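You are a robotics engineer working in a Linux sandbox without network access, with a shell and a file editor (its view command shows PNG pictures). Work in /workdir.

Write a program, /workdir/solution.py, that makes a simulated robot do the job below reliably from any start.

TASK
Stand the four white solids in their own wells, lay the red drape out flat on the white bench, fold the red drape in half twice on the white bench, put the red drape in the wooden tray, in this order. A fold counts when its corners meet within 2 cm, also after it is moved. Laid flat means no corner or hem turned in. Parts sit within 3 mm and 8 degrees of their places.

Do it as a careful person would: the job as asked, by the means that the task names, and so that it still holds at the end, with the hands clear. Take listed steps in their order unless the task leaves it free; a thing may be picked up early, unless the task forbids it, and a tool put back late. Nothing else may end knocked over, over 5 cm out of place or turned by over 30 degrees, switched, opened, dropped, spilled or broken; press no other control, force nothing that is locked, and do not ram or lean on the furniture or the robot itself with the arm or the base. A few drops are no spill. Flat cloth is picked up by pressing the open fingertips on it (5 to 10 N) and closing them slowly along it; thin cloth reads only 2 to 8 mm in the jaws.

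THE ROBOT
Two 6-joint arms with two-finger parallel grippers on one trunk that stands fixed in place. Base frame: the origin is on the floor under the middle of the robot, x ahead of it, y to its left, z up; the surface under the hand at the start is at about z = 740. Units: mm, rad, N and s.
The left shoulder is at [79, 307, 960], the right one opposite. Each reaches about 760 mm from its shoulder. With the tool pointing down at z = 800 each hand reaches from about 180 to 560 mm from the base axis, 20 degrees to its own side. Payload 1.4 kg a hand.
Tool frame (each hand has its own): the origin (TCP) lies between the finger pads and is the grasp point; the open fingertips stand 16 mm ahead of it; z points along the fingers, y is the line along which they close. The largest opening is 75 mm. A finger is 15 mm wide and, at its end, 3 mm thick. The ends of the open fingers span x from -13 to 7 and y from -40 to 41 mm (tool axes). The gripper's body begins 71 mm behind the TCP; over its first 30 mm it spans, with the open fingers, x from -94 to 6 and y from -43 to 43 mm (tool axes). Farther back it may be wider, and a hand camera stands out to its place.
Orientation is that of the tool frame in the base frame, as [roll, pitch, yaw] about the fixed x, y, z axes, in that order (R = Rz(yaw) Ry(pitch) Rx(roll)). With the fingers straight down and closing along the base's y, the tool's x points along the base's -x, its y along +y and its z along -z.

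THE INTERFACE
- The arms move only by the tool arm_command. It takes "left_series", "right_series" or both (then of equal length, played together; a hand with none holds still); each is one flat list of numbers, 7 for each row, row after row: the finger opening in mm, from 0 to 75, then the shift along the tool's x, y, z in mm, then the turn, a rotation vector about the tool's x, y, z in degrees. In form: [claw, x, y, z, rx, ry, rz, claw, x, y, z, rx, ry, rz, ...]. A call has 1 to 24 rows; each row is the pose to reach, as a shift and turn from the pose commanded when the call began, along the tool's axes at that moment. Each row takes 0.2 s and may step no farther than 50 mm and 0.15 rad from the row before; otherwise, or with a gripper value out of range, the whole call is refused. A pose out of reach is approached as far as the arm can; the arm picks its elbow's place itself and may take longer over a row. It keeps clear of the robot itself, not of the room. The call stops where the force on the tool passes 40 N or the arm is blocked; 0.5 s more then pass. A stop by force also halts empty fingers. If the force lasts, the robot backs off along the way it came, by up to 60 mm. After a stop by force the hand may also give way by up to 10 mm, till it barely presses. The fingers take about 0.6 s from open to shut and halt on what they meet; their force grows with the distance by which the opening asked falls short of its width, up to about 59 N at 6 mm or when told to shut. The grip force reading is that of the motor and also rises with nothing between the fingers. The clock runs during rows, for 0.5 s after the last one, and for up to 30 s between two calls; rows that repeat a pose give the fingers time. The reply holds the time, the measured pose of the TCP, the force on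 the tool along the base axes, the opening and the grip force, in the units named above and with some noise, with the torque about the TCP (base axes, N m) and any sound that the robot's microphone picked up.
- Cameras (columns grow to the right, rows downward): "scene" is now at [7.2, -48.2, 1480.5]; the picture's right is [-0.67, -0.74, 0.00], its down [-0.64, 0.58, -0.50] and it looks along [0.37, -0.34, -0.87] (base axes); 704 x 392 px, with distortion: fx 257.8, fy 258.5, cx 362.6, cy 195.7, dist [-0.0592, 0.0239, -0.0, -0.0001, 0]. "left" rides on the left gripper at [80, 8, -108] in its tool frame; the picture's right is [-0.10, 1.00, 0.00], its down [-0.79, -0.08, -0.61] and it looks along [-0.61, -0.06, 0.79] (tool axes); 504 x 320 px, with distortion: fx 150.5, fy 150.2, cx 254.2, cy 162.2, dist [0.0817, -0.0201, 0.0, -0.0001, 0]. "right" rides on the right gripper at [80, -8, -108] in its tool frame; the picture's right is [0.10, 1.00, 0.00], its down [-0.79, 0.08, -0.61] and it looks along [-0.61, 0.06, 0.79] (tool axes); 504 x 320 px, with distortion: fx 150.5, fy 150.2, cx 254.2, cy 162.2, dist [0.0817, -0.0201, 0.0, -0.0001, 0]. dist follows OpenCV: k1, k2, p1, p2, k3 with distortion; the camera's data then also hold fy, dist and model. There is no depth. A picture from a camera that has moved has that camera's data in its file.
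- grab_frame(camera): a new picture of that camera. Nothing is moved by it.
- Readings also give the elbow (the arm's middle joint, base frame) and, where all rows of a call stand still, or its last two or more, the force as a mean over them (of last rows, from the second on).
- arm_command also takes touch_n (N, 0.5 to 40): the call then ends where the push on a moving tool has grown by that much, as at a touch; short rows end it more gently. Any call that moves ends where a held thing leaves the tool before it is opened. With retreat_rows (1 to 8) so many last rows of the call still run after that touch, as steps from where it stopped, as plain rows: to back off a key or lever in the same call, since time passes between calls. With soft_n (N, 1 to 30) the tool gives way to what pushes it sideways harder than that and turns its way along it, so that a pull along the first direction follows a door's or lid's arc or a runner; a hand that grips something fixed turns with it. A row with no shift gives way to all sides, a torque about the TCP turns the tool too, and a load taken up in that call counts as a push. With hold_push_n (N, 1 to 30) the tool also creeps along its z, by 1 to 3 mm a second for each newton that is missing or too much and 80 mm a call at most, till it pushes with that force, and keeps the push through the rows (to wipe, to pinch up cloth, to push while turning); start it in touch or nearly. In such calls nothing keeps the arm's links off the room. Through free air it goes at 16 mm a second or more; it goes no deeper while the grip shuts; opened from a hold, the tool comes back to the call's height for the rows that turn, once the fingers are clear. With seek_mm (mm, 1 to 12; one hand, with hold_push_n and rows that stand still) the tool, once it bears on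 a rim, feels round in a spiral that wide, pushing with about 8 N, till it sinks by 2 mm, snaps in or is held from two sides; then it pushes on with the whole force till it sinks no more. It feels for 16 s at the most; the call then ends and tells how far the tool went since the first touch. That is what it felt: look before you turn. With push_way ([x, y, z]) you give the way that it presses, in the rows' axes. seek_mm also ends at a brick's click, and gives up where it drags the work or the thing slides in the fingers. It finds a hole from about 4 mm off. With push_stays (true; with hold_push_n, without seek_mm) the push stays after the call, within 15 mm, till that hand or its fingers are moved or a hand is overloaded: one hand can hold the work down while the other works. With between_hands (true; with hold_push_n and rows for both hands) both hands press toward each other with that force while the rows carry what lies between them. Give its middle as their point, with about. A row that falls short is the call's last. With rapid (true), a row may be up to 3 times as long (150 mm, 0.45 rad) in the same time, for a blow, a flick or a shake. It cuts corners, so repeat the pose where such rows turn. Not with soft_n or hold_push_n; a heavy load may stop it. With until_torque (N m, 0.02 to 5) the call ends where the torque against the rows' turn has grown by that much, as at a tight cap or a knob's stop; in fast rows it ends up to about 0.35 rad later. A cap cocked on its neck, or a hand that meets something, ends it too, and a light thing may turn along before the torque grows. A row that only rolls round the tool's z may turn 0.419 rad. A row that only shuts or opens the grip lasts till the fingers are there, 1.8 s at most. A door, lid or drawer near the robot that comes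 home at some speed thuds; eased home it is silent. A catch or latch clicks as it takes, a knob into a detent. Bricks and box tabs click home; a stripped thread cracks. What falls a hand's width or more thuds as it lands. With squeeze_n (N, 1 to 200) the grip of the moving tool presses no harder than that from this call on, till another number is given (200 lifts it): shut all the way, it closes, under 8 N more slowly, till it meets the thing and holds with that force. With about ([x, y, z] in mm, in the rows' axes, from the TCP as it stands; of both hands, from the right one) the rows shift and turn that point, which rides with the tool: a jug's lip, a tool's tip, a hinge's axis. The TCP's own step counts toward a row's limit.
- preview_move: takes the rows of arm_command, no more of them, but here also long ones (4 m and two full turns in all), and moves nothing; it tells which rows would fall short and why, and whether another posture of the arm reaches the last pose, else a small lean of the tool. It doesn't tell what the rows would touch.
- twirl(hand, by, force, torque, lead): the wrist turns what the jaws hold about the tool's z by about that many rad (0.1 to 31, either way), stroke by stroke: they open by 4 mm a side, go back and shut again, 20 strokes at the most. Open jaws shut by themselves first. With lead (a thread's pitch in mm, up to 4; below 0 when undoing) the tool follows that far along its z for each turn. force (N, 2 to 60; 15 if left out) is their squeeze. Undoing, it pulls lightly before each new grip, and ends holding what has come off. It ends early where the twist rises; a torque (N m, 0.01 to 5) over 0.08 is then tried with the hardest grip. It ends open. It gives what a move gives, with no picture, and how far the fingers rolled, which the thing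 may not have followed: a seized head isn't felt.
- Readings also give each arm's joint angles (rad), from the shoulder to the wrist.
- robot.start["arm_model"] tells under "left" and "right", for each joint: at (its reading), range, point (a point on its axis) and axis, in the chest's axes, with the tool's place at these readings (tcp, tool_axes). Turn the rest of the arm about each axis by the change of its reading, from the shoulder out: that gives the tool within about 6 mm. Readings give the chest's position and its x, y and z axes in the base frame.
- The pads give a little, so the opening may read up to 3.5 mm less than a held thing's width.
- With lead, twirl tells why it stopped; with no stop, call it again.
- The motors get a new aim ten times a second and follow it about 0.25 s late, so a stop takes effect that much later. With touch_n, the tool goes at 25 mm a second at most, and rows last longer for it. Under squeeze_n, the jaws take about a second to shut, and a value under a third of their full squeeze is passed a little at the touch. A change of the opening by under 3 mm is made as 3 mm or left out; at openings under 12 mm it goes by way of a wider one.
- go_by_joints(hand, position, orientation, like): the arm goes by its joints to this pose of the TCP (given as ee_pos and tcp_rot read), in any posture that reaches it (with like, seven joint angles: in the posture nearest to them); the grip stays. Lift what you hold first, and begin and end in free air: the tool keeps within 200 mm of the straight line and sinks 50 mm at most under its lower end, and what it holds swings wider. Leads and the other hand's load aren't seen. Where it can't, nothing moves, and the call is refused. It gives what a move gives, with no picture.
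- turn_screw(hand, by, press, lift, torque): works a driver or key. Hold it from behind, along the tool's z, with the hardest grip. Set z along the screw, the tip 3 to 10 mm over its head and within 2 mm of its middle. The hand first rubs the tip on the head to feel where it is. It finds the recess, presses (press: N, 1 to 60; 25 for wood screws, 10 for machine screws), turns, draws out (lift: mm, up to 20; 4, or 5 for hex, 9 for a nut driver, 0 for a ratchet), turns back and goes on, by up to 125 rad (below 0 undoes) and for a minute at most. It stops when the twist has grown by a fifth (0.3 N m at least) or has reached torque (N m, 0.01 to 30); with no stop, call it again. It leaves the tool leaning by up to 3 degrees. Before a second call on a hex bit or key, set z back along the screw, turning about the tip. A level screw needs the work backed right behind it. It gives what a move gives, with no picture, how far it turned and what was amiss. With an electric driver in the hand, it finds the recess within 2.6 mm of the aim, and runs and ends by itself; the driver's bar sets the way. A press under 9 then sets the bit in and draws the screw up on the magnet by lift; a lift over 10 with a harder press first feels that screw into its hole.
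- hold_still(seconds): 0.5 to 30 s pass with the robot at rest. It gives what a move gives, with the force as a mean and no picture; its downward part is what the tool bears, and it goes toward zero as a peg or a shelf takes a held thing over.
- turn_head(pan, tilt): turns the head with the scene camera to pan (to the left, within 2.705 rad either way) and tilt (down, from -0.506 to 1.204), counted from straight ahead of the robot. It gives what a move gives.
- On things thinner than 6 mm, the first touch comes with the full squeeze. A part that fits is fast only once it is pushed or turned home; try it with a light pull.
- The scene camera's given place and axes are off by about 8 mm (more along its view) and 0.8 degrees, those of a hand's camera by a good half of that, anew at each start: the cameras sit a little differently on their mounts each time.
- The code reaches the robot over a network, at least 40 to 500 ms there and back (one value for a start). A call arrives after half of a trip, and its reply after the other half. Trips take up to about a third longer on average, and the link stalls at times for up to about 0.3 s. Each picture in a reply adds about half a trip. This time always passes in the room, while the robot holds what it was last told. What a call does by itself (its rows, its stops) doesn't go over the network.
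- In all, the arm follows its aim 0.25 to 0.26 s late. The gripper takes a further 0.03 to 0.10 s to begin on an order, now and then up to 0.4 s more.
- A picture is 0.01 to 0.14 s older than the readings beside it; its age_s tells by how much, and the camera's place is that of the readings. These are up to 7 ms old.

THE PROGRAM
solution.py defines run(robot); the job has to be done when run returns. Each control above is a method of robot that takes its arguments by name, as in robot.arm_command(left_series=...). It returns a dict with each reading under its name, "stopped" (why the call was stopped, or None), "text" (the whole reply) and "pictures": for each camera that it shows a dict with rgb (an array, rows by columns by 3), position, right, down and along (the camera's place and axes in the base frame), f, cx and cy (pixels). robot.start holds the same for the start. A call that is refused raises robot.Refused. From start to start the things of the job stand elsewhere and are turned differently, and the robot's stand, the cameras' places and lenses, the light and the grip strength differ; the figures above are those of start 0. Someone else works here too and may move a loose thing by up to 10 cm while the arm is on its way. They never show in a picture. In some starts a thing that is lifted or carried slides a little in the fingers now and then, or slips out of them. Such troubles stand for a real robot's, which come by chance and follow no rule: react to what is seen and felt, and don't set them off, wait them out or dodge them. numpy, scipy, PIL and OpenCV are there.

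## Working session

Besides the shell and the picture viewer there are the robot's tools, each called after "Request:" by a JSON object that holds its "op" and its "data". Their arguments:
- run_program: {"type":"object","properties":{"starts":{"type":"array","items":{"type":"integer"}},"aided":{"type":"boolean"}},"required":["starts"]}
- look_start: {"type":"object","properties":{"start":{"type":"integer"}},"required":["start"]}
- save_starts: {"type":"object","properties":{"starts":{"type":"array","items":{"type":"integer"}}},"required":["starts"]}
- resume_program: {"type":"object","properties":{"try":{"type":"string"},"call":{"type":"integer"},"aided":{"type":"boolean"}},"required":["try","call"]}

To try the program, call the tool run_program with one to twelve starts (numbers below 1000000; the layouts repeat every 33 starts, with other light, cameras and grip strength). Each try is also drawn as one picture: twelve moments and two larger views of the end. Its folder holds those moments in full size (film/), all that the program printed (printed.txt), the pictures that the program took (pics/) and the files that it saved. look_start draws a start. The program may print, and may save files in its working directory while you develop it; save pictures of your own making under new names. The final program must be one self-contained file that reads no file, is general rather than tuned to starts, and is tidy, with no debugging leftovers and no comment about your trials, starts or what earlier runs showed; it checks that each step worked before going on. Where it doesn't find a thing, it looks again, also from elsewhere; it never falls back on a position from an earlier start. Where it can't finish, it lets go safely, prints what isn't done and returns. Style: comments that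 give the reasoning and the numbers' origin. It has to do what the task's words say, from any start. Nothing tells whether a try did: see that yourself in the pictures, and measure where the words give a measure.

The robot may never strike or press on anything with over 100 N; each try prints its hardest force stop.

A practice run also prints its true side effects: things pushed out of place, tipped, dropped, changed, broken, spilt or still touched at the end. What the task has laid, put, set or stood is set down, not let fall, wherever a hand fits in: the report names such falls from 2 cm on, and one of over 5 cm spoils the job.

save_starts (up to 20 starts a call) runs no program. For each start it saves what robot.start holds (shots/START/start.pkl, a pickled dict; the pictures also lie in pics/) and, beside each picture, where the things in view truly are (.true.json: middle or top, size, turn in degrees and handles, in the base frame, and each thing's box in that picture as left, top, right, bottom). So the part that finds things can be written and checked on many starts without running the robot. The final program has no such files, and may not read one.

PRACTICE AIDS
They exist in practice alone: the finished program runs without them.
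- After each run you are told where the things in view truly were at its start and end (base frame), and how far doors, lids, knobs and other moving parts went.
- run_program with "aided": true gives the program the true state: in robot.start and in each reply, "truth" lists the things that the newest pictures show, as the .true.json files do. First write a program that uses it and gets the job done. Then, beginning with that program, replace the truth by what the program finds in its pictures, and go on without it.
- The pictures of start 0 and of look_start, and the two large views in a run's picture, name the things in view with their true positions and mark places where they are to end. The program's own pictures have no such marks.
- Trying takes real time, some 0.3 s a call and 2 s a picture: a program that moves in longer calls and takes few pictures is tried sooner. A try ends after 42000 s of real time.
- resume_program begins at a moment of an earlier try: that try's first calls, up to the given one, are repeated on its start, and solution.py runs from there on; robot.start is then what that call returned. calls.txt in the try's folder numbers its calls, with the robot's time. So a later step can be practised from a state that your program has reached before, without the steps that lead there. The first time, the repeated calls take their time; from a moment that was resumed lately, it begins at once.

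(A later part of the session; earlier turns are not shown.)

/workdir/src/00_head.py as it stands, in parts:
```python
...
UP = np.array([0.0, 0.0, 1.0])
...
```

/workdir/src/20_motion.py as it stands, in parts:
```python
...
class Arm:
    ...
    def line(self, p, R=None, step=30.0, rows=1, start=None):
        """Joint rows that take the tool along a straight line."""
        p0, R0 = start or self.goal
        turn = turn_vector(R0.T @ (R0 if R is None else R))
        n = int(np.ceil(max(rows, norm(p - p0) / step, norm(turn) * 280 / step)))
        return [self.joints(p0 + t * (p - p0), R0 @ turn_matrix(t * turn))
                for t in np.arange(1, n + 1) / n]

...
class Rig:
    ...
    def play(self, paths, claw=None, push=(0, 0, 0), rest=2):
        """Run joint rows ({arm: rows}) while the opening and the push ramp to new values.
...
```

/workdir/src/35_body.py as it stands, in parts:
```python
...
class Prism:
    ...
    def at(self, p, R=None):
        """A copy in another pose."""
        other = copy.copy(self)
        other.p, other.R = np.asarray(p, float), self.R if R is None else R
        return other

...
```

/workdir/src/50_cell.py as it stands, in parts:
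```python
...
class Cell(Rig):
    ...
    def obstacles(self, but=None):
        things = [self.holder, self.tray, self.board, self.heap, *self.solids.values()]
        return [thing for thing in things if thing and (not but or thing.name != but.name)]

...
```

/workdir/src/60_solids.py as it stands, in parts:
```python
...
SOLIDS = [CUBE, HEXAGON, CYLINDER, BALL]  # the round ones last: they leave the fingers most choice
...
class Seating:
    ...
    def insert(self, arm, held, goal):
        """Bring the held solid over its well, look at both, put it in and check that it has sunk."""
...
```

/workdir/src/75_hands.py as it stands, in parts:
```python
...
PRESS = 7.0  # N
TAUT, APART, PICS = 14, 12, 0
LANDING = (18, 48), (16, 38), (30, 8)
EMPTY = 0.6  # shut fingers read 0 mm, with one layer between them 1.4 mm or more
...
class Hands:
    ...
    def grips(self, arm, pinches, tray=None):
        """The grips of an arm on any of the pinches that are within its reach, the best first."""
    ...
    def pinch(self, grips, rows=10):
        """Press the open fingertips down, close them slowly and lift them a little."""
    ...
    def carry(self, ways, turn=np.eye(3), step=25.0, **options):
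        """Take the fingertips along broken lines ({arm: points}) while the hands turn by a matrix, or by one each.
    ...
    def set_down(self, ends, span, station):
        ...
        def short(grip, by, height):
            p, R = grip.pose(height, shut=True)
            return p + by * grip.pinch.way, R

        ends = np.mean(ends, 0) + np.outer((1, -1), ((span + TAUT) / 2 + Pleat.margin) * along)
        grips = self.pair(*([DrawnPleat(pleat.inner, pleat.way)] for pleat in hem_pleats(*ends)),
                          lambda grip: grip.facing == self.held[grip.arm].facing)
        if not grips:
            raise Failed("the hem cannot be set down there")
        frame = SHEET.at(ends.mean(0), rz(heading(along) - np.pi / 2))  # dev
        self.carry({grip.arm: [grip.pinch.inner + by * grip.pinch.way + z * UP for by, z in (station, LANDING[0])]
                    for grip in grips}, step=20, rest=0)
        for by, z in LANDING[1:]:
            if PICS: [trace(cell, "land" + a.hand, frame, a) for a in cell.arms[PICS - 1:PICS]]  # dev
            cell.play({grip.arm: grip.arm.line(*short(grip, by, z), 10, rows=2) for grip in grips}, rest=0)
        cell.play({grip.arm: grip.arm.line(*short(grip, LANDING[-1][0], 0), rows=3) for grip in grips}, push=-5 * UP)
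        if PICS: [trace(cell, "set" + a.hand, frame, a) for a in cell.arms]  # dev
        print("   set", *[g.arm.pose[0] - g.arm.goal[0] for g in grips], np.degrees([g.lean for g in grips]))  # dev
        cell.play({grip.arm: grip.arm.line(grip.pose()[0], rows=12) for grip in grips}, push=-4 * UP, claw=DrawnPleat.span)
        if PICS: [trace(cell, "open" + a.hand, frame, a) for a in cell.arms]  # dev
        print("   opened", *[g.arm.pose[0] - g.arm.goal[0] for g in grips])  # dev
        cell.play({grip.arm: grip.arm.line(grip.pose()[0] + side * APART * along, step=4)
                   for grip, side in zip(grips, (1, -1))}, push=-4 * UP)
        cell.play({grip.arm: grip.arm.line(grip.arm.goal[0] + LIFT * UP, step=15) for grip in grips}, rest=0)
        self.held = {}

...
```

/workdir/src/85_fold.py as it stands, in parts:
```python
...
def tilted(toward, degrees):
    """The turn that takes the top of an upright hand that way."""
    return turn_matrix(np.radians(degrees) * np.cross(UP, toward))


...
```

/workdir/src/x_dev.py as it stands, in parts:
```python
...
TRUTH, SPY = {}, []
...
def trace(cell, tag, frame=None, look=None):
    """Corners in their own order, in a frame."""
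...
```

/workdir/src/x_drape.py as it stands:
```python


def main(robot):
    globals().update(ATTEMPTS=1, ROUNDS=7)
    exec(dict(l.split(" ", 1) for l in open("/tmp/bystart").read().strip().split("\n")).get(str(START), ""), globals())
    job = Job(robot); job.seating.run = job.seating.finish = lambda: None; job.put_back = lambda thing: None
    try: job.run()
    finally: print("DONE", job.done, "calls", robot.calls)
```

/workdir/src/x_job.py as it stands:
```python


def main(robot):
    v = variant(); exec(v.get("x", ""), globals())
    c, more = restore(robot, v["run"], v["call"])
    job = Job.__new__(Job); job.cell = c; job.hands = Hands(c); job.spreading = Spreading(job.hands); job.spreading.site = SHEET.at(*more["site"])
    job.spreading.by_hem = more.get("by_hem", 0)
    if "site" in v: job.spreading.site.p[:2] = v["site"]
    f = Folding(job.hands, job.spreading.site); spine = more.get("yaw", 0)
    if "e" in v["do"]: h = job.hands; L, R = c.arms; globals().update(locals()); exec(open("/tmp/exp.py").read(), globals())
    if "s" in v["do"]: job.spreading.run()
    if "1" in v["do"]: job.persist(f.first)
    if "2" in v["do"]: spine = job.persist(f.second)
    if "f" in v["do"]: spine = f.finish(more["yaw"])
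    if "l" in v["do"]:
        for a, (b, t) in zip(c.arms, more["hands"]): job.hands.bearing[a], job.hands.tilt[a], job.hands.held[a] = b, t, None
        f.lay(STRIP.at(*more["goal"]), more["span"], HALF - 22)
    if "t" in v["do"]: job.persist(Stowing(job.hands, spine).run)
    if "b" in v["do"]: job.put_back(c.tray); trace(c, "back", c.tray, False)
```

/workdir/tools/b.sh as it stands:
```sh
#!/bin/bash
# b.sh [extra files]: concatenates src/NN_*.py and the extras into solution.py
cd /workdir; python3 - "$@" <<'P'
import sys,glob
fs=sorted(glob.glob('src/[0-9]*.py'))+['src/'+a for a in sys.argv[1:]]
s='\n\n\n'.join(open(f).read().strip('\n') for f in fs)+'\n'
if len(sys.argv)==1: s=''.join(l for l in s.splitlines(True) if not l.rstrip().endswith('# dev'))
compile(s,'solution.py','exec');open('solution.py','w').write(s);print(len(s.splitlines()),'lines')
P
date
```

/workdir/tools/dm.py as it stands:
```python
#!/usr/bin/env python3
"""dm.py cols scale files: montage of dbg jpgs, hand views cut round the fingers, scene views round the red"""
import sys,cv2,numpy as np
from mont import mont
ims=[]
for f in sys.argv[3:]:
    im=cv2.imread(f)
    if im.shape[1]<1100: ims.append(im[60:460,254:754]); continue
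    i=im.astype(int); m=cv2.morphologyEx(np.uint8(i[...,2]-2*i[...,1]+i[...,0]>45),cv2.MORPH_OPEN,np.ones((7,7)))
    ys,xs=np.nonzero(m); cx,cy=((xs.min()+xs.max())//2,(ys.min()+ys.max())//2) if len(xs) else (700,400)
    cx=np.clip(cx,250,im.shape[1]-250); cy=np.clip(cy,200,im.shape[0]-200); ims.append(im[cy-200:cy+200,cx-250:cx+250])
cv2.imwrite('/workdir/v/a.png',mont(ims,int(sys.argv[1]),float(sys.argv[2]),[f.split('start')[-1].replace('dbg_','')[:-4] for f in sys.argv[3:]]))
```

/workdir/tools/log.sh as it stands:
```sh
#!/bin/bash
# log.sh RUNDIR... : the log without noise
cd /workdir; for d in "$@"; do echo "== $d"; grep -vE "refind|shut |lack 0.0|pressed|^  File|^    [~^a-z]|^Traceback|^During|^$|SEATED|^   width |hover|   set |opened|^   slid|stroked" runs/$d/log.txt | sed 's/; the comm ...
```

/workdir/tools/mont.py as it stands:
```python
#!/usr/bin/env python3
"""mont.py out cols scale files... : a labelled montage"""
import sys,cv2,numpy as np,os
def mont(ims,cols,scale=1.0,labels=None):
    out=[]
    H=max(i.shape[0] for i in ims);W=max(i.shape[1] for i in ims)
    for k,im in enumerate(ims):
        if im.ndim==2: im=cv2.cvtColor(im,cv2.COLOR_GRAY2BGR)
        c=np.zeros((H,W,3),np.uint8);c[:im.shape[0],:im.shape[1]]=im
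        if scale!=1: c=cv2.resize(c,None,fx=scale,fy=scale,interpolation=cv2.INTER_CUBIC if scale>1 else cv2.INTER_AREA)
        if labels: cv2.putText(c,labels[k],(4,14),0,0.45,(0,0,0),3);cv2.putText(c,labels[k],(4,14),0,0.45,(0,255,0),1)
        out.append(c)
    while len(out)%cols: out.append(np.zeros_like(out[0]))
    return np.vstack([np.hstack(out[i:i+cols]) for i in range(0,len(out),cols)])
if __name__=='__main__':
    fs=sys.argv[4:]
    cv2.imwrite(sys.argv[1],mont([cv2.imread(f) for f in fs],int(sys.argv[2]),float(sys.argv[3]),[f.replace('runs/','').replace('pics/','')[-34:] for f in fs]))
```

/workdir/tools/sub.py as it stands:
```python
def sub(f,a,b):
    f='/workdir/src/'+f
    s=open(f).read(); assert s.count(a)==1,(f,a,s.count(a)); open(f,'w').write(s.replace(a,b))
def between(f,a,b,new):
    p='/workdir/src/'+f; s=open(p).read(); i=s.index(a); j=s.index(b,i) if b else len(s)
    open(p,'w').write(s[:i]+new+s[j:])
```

```bash
cd /workdir && tools/log.sh 132_start2; python3 tools/mont.py v/m.png 3 0.6 runs/132_start2/dbg*.jpg
```

```text
== 132_start2
VARIANT run="131_start2",call=100,do="e",x="PICS=2"
 quad [504 224] len [262 387 276 380] blunt [11 1 5 18] waves [13 5 7 6] area 0.672
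 ag 1.00 left [472 424] [84 0] 0.42 Pleat
 ag 0.98 right [435 66] [84 15] 0.41 Pleat
 !  2 (left hand): the force on the tool passed its limit at 40 N ; the commanded pose is now the mea [57.6, 48]
 ~~~~^^^^^^^^^^^^
 ~~~~^^^^^^^^^^^^^^^^^^^^^^^^^^^^^^^^^^^^^^^
 push=-PRESS * UP, claw=0.0)
 ^^^^^^^^^^^^^^^^^^^^^^^^^^^
<run_path>.Stopped:  2 (left hand): the force on the tool passed its limit at 40 N 
real 534
[ WARN:0@0.009] global loadsave.cpp:275 findDecoder imread_('runs/132_start2/dbg*.jpg'): can't open/read file: check file path/integrity
Traceback (most recent call last):
  File "/workdir/tools/mont.py", line 17, in <module>
    cv2.imwrite(sys.argv[1],mont([cv2.imread(f) for f in fs],int(sys.argv[2]),float(sys.argv[3]),[f.replace('runs/','').replace('pics/','')[-34:] for f in fs]))
                            ~~~~^^^^^^^^^^^^^^^^^^^^^^^^^^^^^^^^^^^^^^^^^^^^^^^^^^^^^^^^^^^^^^^^^^^^^^^^^^^^^^^^^^^^^^^^^^^^^^^^^^^^^^^^^^^^^^^^^^^^^^^^^^^^^^^
  File "/workdir/tools/mont.py", line 6, in mont
    H=max(i.shape[0] for i in ims);W=max(i.shape[1] for i in ims)
  File "/workdir/tools/mont.py", line 6, in <genexpr>
    H=max(i.shape[0] for i in ims);W=max(i.shape[1] for i in ims)
          ^^^^^^^
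AttributeError: 'NoneType' object has no attribute 'shape'
```

View /workdir/v/m.png

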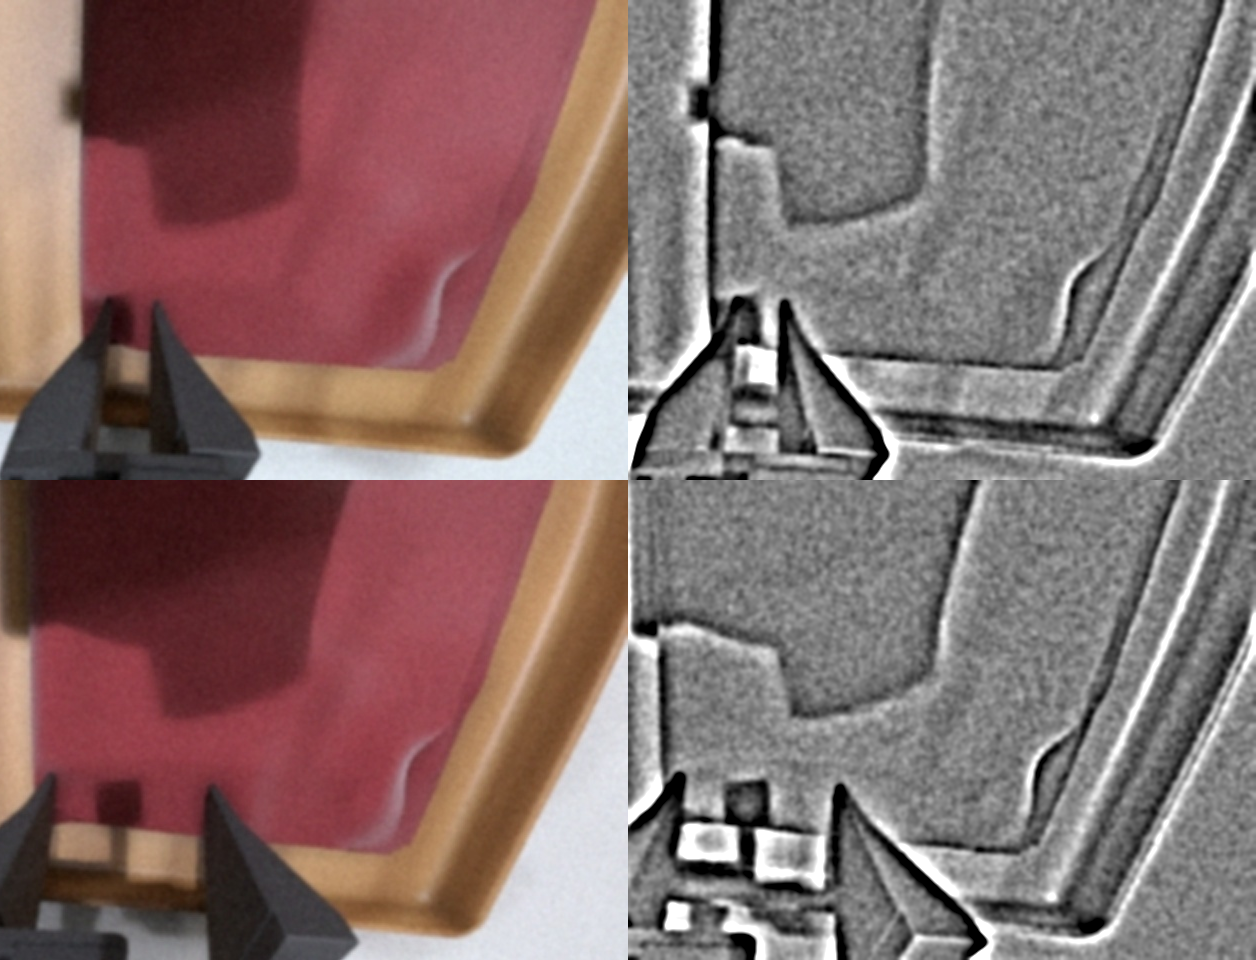

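```bash
cd /workdir && cat >> src/x_dev.py <<'E'
def unseated(cell):
    """Practice without the first step: the solids on the board are obstacles."""
    if not cell.seated:
        for s in SOLIDS:
            t = next((t for n, t in TRUTH.items() if n.endswith(s.name) and "centre" in t), None)
            if t: cell.solids[s.name] = s.at(np.array(t["centre"], float))
E
sed -i 's/job.seating.run = job.seating.finish = lambda: None/job.seating.run = job.seating.finish = lambda: unseated(job.cell)/' src/x_drape.py
sed -i 's/    c, more = restore(robot, v\["run"\], v\["call"\])/&; unseated(c)/' src/x_job.py
sed -n 76,150p src/50_cell.py; tools/b.sh x_dev.py x_job.py && cat > /tmp/variants <<'E'
run="131_start2",call=100,do="e",x="PICS=2"
E
```

```text
    def __init__(self, robot):
        super().__init__(robot)
        self.cameras = {arm: Camera(arm.hand, robot.start, arm) for arm in self.arms}
        self.cameras[None] = Camera("scene", robot.start)
        self.holder = self.tray = self.board = self.bench = self.heap = None
        self.solids, self.seated, self.vacated = {}, set(), []
        self.homes = {}  # where the things stood that have been shifted out of the way
        self.first_glance = None
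        self.chance = np.random.default_rng(0)

    def look(self, arm=None):
        """A view from an arm's hand, or from the head."""
        camera = self.cameras[arm]
        return View(camera, self.robot.grab_frame(camera=camera.name)["pictures"][camera.name])

    def wall_gap(self, centres, radii):
        """Clearance of balls from the bench's back edge, where the wall is."""
        return (self.bench.across / 2 - (centres - self.bench.p) @ self.bench.R[:, 0] - radii).min()

    def edge_gap(self, points):
        """How far points lie inside the bench's outline."""
        return (self.bench.depths - (points - self.bench.p) @ self.bench.R @ self.bench.faces.T).min(-1)

    def nearest_arm(self, p):
        return min(self.arms, key=lambda arm: norm(p - arm.shoulder))

    def obstacles(self, but=None):
        things = [self.holder, self.tray, self.board, self.heap, *self.solids.values()]
        return [thing for thing in things if thing and (not but or thing.name != but.name)]

    def ease(self, arm, p, R, balls, obstacles):
        """The least margin of a pose and of the way up from it: 0 for none, near 1 for ample."""
        if R[2, 2] > -0.4 or norm(p - arm.shoulder) > 780:
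            return -9.0
        margin = arm.leeway(p, R) / 0.2
        if margin > 0:
            centres, radii = p + balls[:, :3] @ R.T, balls[:, 3]
            # The farther back on the hand, the less exactly its place is known.
            ample = 6 + 0.08 * norm(balls[:, :3])
            margin = min(1.0, margin, arm.leeway(p + LIFT * UP, R) / 0.2, self.wall_gap(centres, radii) / 40,
                         ((centres[:, 2] - BENCH_Z - radii) / ample).min())
            for thing in obstacles:
                gap = ((thing.gap(centres) - radii) / ample).min()
                margin = min(margin, 0.8 + gap / 5 if thing is self.heap else gap)  # the drape may be brushed
        # Of equals, take an upright hand with its wrist little rolled.
        return margin - 0.3 * (1 + R[2, 2]) - 0.02 * abs(arm.joints(p, R)[5])

    def viewpoints(self, arm, target, nearest, count):
        """Poses in free air that show target above the fingertips, from as near as the arm gets."""
        azimuth, poses = heading(target - arm.shoulder), []
        for distance in np.linspace(nearest, 480, 1500):
            lean, slant, roll, aside, more = self.chance.uniform(
                [-0.15, -0.45, -1.5, -0.2, 0], [0.75, 0.45, 1.5, 0.2, 70])
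            R = rz(azimuth) @ ry(-lean) @ rx(slant) @ tool_turn(roll)
            p = target - R @ ((distance + more) * unit([-0.29, aside, 1]) + self.cameras[arm].mount[0])
            centres, radii = p + OPEN_HAND[:, :3] @ R.T, OPEN_HAND[:, 3]
            if ((centres[:, 2] - radii).min() > CLEAR_Z and self.wall_gap(centres, radii) > 90
                    and arm.leeway(p, R) > 0.1):
                poses.append((p, R))
                if len(poses) == 5 * count:
                    break
        return spread_out(arm, poses, count)

    def inspect(self, arm, target, nearest, count):
        """Views of target from several sides."""
        views = []
        self.park([other for other in self.arms if other is not arm])
        for pose in self.viewpoints(arm, target, nearest, count):
            try:
                self.travel(arm, *pose, claw=OPEN, rest=3)
            except Stopped as trouble:
                print(f"Looking from where the {arm.hand} arm stopped: {trouble}")
            views.append(self.look(arm))
        return views
3160 lines
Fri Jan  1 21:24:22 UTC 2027
```

Request:
{"op": "resume_program", "data": {"try": "131_start2", "call": 100, "aided": true}}

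```text
start 2: the program ran to its end; ended at 285 s after 41 calls; force stops 0; side effects: drape tray was pushed out of place; picture: runs/133_start2/film.png
truly, at the start (base frame, mm): wooden holder middle [477.0, 643.0, 752.0], turned 172.0 degrees; white cube middle [232.0, 491.0, 770.0], turned -103.0 degrees; white cylinder middle [347.0, 537.0, 780.0], turned -168.0 degrees; white six-sided prism middle [307.0, 627.0, 776.0], turned 104.0 degrees; white ball middle [220.0, 584.0, 774.0], turned -98.0 degrees; red drape middle [452.0, 211.0, 764.0], its own corners [[482.0, 237.0, 741.0], [381.0, 309.0, 741.0], [442.0, 174.0, 742.0], [541.0, 133.0, 741.0]], 22% lying open; white bench top [496.0, 240.0, 740.0], turned 90.0 degrees; drape tray top [363.0, -4.0, 745.0], turned -81.0 degrees; wooden tray middle [363.0, -4.0, 754.0], turned -81.0 degrees; parts board middle [254.0, 537.0, 747.0], turned -98.0 degrees
truly, at the end (base frame, mm): wooden holder middle [477.0, 643.0, 752.0], turned 172.0 degrees; white cube middle [232.0, 491.0, 770.0], turned -103.0 degrees; white cylinder middle [477.0, 500.0, 764.0], turned -133.0 degrees; white six-sided prism middle [307.0, 627.0, 776.0], turned 104.0 degrees; white ball middle [220.0, 584.0, 774.0], turned -98.0 degrees; red drape middle [377.0, 184.0, 743.0], its own corners [[360.0, 393.0, 741.0], [596.0, 323.0, 741.0], [488.0, -37.0, 747.0], [210.0, 43.0, 744.0]], 71% lying open; white bench top [496.0, 240.0, 740.0], turned 90.0 degrees; drape tray top [348.0, -189.0, 745.0], turned -81.0 degrees; parts board middle [254.0, 537.0, 747.0], turned -98.0 degrees
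```

```bash
cd /workdir && tools/log.sh 133_start2; python3 tools/mont.py v/m.png 3 0.6 runs/133_start2/dbg*.jpg
```

```text
== 133_start2
VARIANT run="131_start2",call=100,do="e",x="PICS=2"
 quad [505 224] len [263 388 276 379] blunt [11 2 5 17] waves [14 5 7 7] area 0.673
 ag 1.00 left [473 424] [84 0] 0.42 Pleat
 ag 0.98 right [436 65] [84 15] 0.41 Pleat
 widths [0, 1] call 113
 widths [1] call 120
 stretch 406 385
T landright x 110,354,370,72 y 188,191,-190,-203 z 6,1,3,21 top 65 tip 94,185,50 w1 tip 98,-193,49 w1 
T landright x 113,354,366,71 y 192,191,-190,-199 z 1,1,3,17 top 56 tip 96,190,40 w1 tip 99,-188,37 w1 
T setleft x 124,359,352,84 y 193,184,-202,-194 z 2,1,2,13 top 26 tip 109,192,2 w1 tip 116,-184,6 w1 
T setright x 124,359,352,84 y 193,184,-202,-194 z 2,1,2,13 top 26 tip 109,192,2 w1 tip 116,-184,6 w1 
T openleft x 104,347,263,-11 y 190,130,-241,-186 z 3,1,3,6 top 23 tip 51,191,2 w74 tip 55,-186,6 w74 
T openright x 104,347,263,-11 y 190,130,-241,-186 z 3,1,3,6 top 23 tip 51,191,2 w74 tip 55,-186,6 w74 
 quad [410 182] len [287 393 268 369] blunt [0 5 4 -0] waves [2 9 10 5] area 0.699
RESULT flat [246 376 289 381] z [1 1 7 4] top 27 open 0.71 call 141 real 369
real 369
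```

```bash
cd /workdir; ls runs/133_start2/*.jpg runs/133_start2/keep* | xargs -n1 basename | tr '\n' ' '; python3 tools/mont.py v/m.png 3 0.55 runs/133_start2/dbg*.jpg
```

```text
dbg_127_landright.jpg dbg_129_landright.jpg dbg_132_setleft.jpg dbg_133_setright.jpg dbg_135_openleft.jpg dbg_136_openright.jpg dbg_141_spread.jpg keep_125.pkl keep_141.pkl 
```

View /workdir/v/m.png

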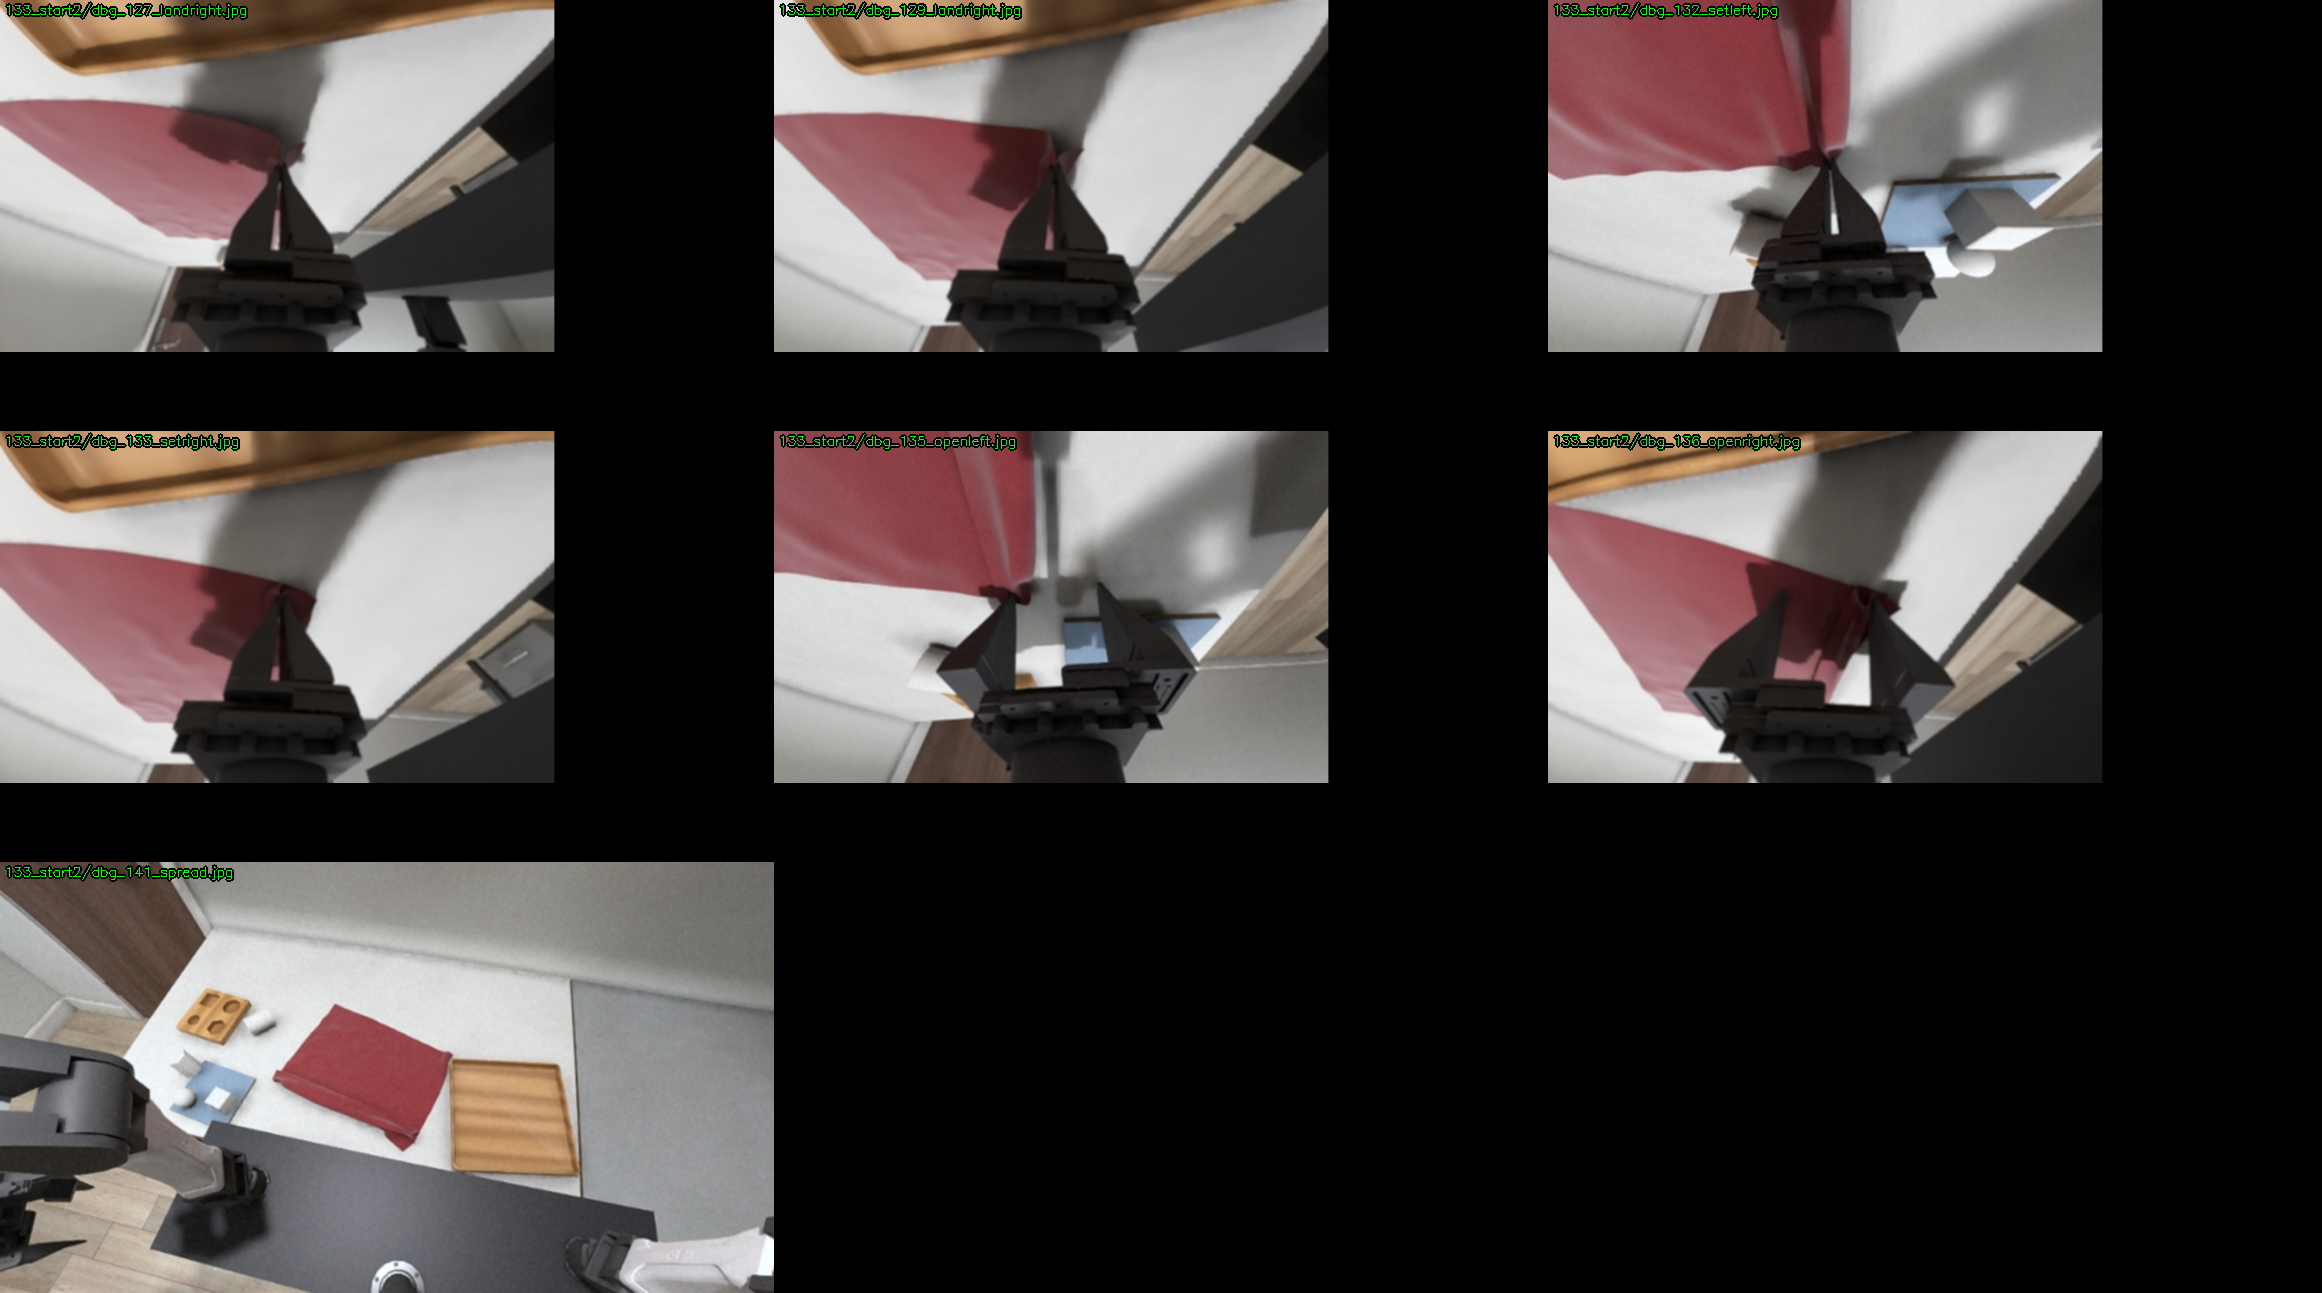

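```bash
cd /workdir
python3 - <<'E'
import sys; sys.path.insert(0,'tools')
from sub import *
sub('75_hands.py','''                    for grip in grips}, step=20, rest=0)
        for by, z in LANDING[1:]:
            if PICS: [trace(cell, "land" + a.hand, frame, a) for a in cell.arms[PICS - 1:PICS]]  # dev
            cell.play({grip.arm: grip.arm.line(*short(grip, by, z), 10, rows=2) for grip in grips}, rest=0)
''','''                    for grip in grips}, tilted(grips[0].pinch.way, TILT), step=20, rest=0)
        if PICS: trace(cell, "high", frame, cell.left)  # dev
        self.carry({grip.arm: [grip.pinch.inner + by * grip.pinch.way + z * UP for by, z in LANDING[1:-1]]
                    for grip in grips}, step=10, rest=0)
        if PICS: trace(cell, "low", frame, cell.left)  # dev
        cell.play({grip.arm: grip.arm.line(*short(grip, *LANDING[-1]), 20, rows=2) for grip in grips}, rest=0)
''')
sub('75_hands.py','''        if PICS: [trace(cell, "set" + a.hand, frame, a) for a in cell.arms]  # dev
''','''        if PICS: trace(cell, "set", frame, cell.left)  # dev
''')
sub('75_hands.py','''        if PICS: [trace(cell, "open" + a.hand, frame, a) for a in cell.arms]  # dev
''','''        if PICS: trace(cell, "open", frame, cell.left)  # dev
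''')
sub('75_hands.py','TAUT, APART, PICS = 14, 12, 0\nLANDING = (18, 48), (16, 38), (30, 8)','TAUT, APART, PICS, TILT = 14, 12, 0, 0\nLANDING = (18, 48), (16, 38), (28, 14), (30, 8)')
E
tools/b.sh x_dev.py x_job.py && cat > /tmp/variants <<'E'
run="082_start5",call=167,do="e",x="PICS=1"
E
```

```text
3162 lines
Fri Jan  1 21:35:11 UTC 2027
```

Request:
{"op": "resume_program", "data": {"try": "082_start5", "call": 167, "aided": true}}

```text
start 5: the program ran to its end; ended at 387 s after 32 calls; force stops 1, the hardest at 40 N; side effects: drape tray was pushed out of place; picture: runs/134_start5/film.png
truly, at the start (base frame, mm): wooden holder middle [525.0, 409.0, 752.0], turned 157.0 degrees; white cube middle [226.0, 429.0, 770.0], turned -84.0 degrees; white cylinder middle [306.0, 437.0, 783.0], turned -84.0 degrees; white six-sided prism middle [318.0, 531.0, 779.0], turned -72.0 degrees; white ball middle [217.0, 512.0, 774.0], turned -84.0 degrees; red drape middle [380.0, 161.0, 762.0], its own corners [[400.0, 188.0, 740.0], [295.0, 250.0, 741.0], [379.0, 95.0, 741.0], [499.0, 101.0, 743.0]], 23% lying open; white bench top [496.0, 140.0, 740.0], turned 90.0 degrees; drape tray top [319.0, -105.0, 745.0], turned -96.0 degrees; wooden tray middle [319.0, -105.0, 754.0], turned -96.0 degrees; parts board middle [261.0, 475.0, 747.0], turned -84.0 degrees
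truly, at the end (base frame, mm): wooden holder middle [525.0, 409.0, 752.0], turned 157.0 degrees; white cube middle [226.0, 429.0, 770.0], turned -84.0 degrees; white cylinder middle [306.0, 437.0, 783.0], turned -84.0 degrees; white six-sided prism middle [318.0, 531.0, 779.0], turned -72.0 degrees; white ball middle [217.0, 512.0, 774.0], turned -84.0 degrees; red drape middle [432.0, 91.0, 742.0], its own corners [[289.0, 289.0, 741.0], [601.0, 297.0, 741.0], [637.0, -89.0, 741.0], [247.0, -103.0, 741.0]], 89% lying open; white bench top [496.0, 140.0, 740.0], turned 90.0 degrees; drape tray top [320.0, -306.0, 745.0], turned -95.0 degrees; parts board middle [261.0, 475.0, 747.0], turned -84.0 degrees
```

```bash
cd /workdir && tools/log.sh 134_start5; ls runs/134_start5/keep*; python3 tools/dm.py 3 1 runs/134_start5/dbg*.jpg
```

```text
== 134_start5
VARIANT run="082_start5",call=167,do="e",x="PICS=1"
 quad [452 58 ] len [378 387 390 383 ] blunt [-0 2 3 4] waves [5 2 5 2 ] area 0.958
 ag 0.99 left [369 253] [-98 0] 0.40 Pleat
 ag 1.00 right [317 -105] [82 0] 0.43 Pleat
 widths [2.2, 2] call 180
 stretch 411 381
T high x 91,417,392,95 y 196,166,-220,-200 z 30,1,1,31 top 76 tip 98,191,45 w2 tip 98,-191,48 w2 
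T low x 103,417,392,101 y 197,166,-221,-199 z 1,1,1,1 top 43 tip 114,190,10 w2 tip 110,-189,14 w2 
T set x 102,414,393,98 y 197,167,-221,-196 z 1,1,1,1 top 29 tip 115,190,-1 w2 tip 114,-186,-1 w2 
T open x -4,308,381,-6 y 198,237,-146,-201 z 0,1,1,0 top 24 tip 46,190,1 w74 tip 46,-190,0 w73 
 quad [442 94] len [317 383 386 380] blunt [0 1 4 3] waves [5 1 11 1] area 0.877
RESULT flat [312 388 390 394] z [1 1 1 1] top 23 open 0.89 call 199 real 954
real 954
runs/134_start5/keep_185.pkl
runs/134_start5/keep_199.pkl
```

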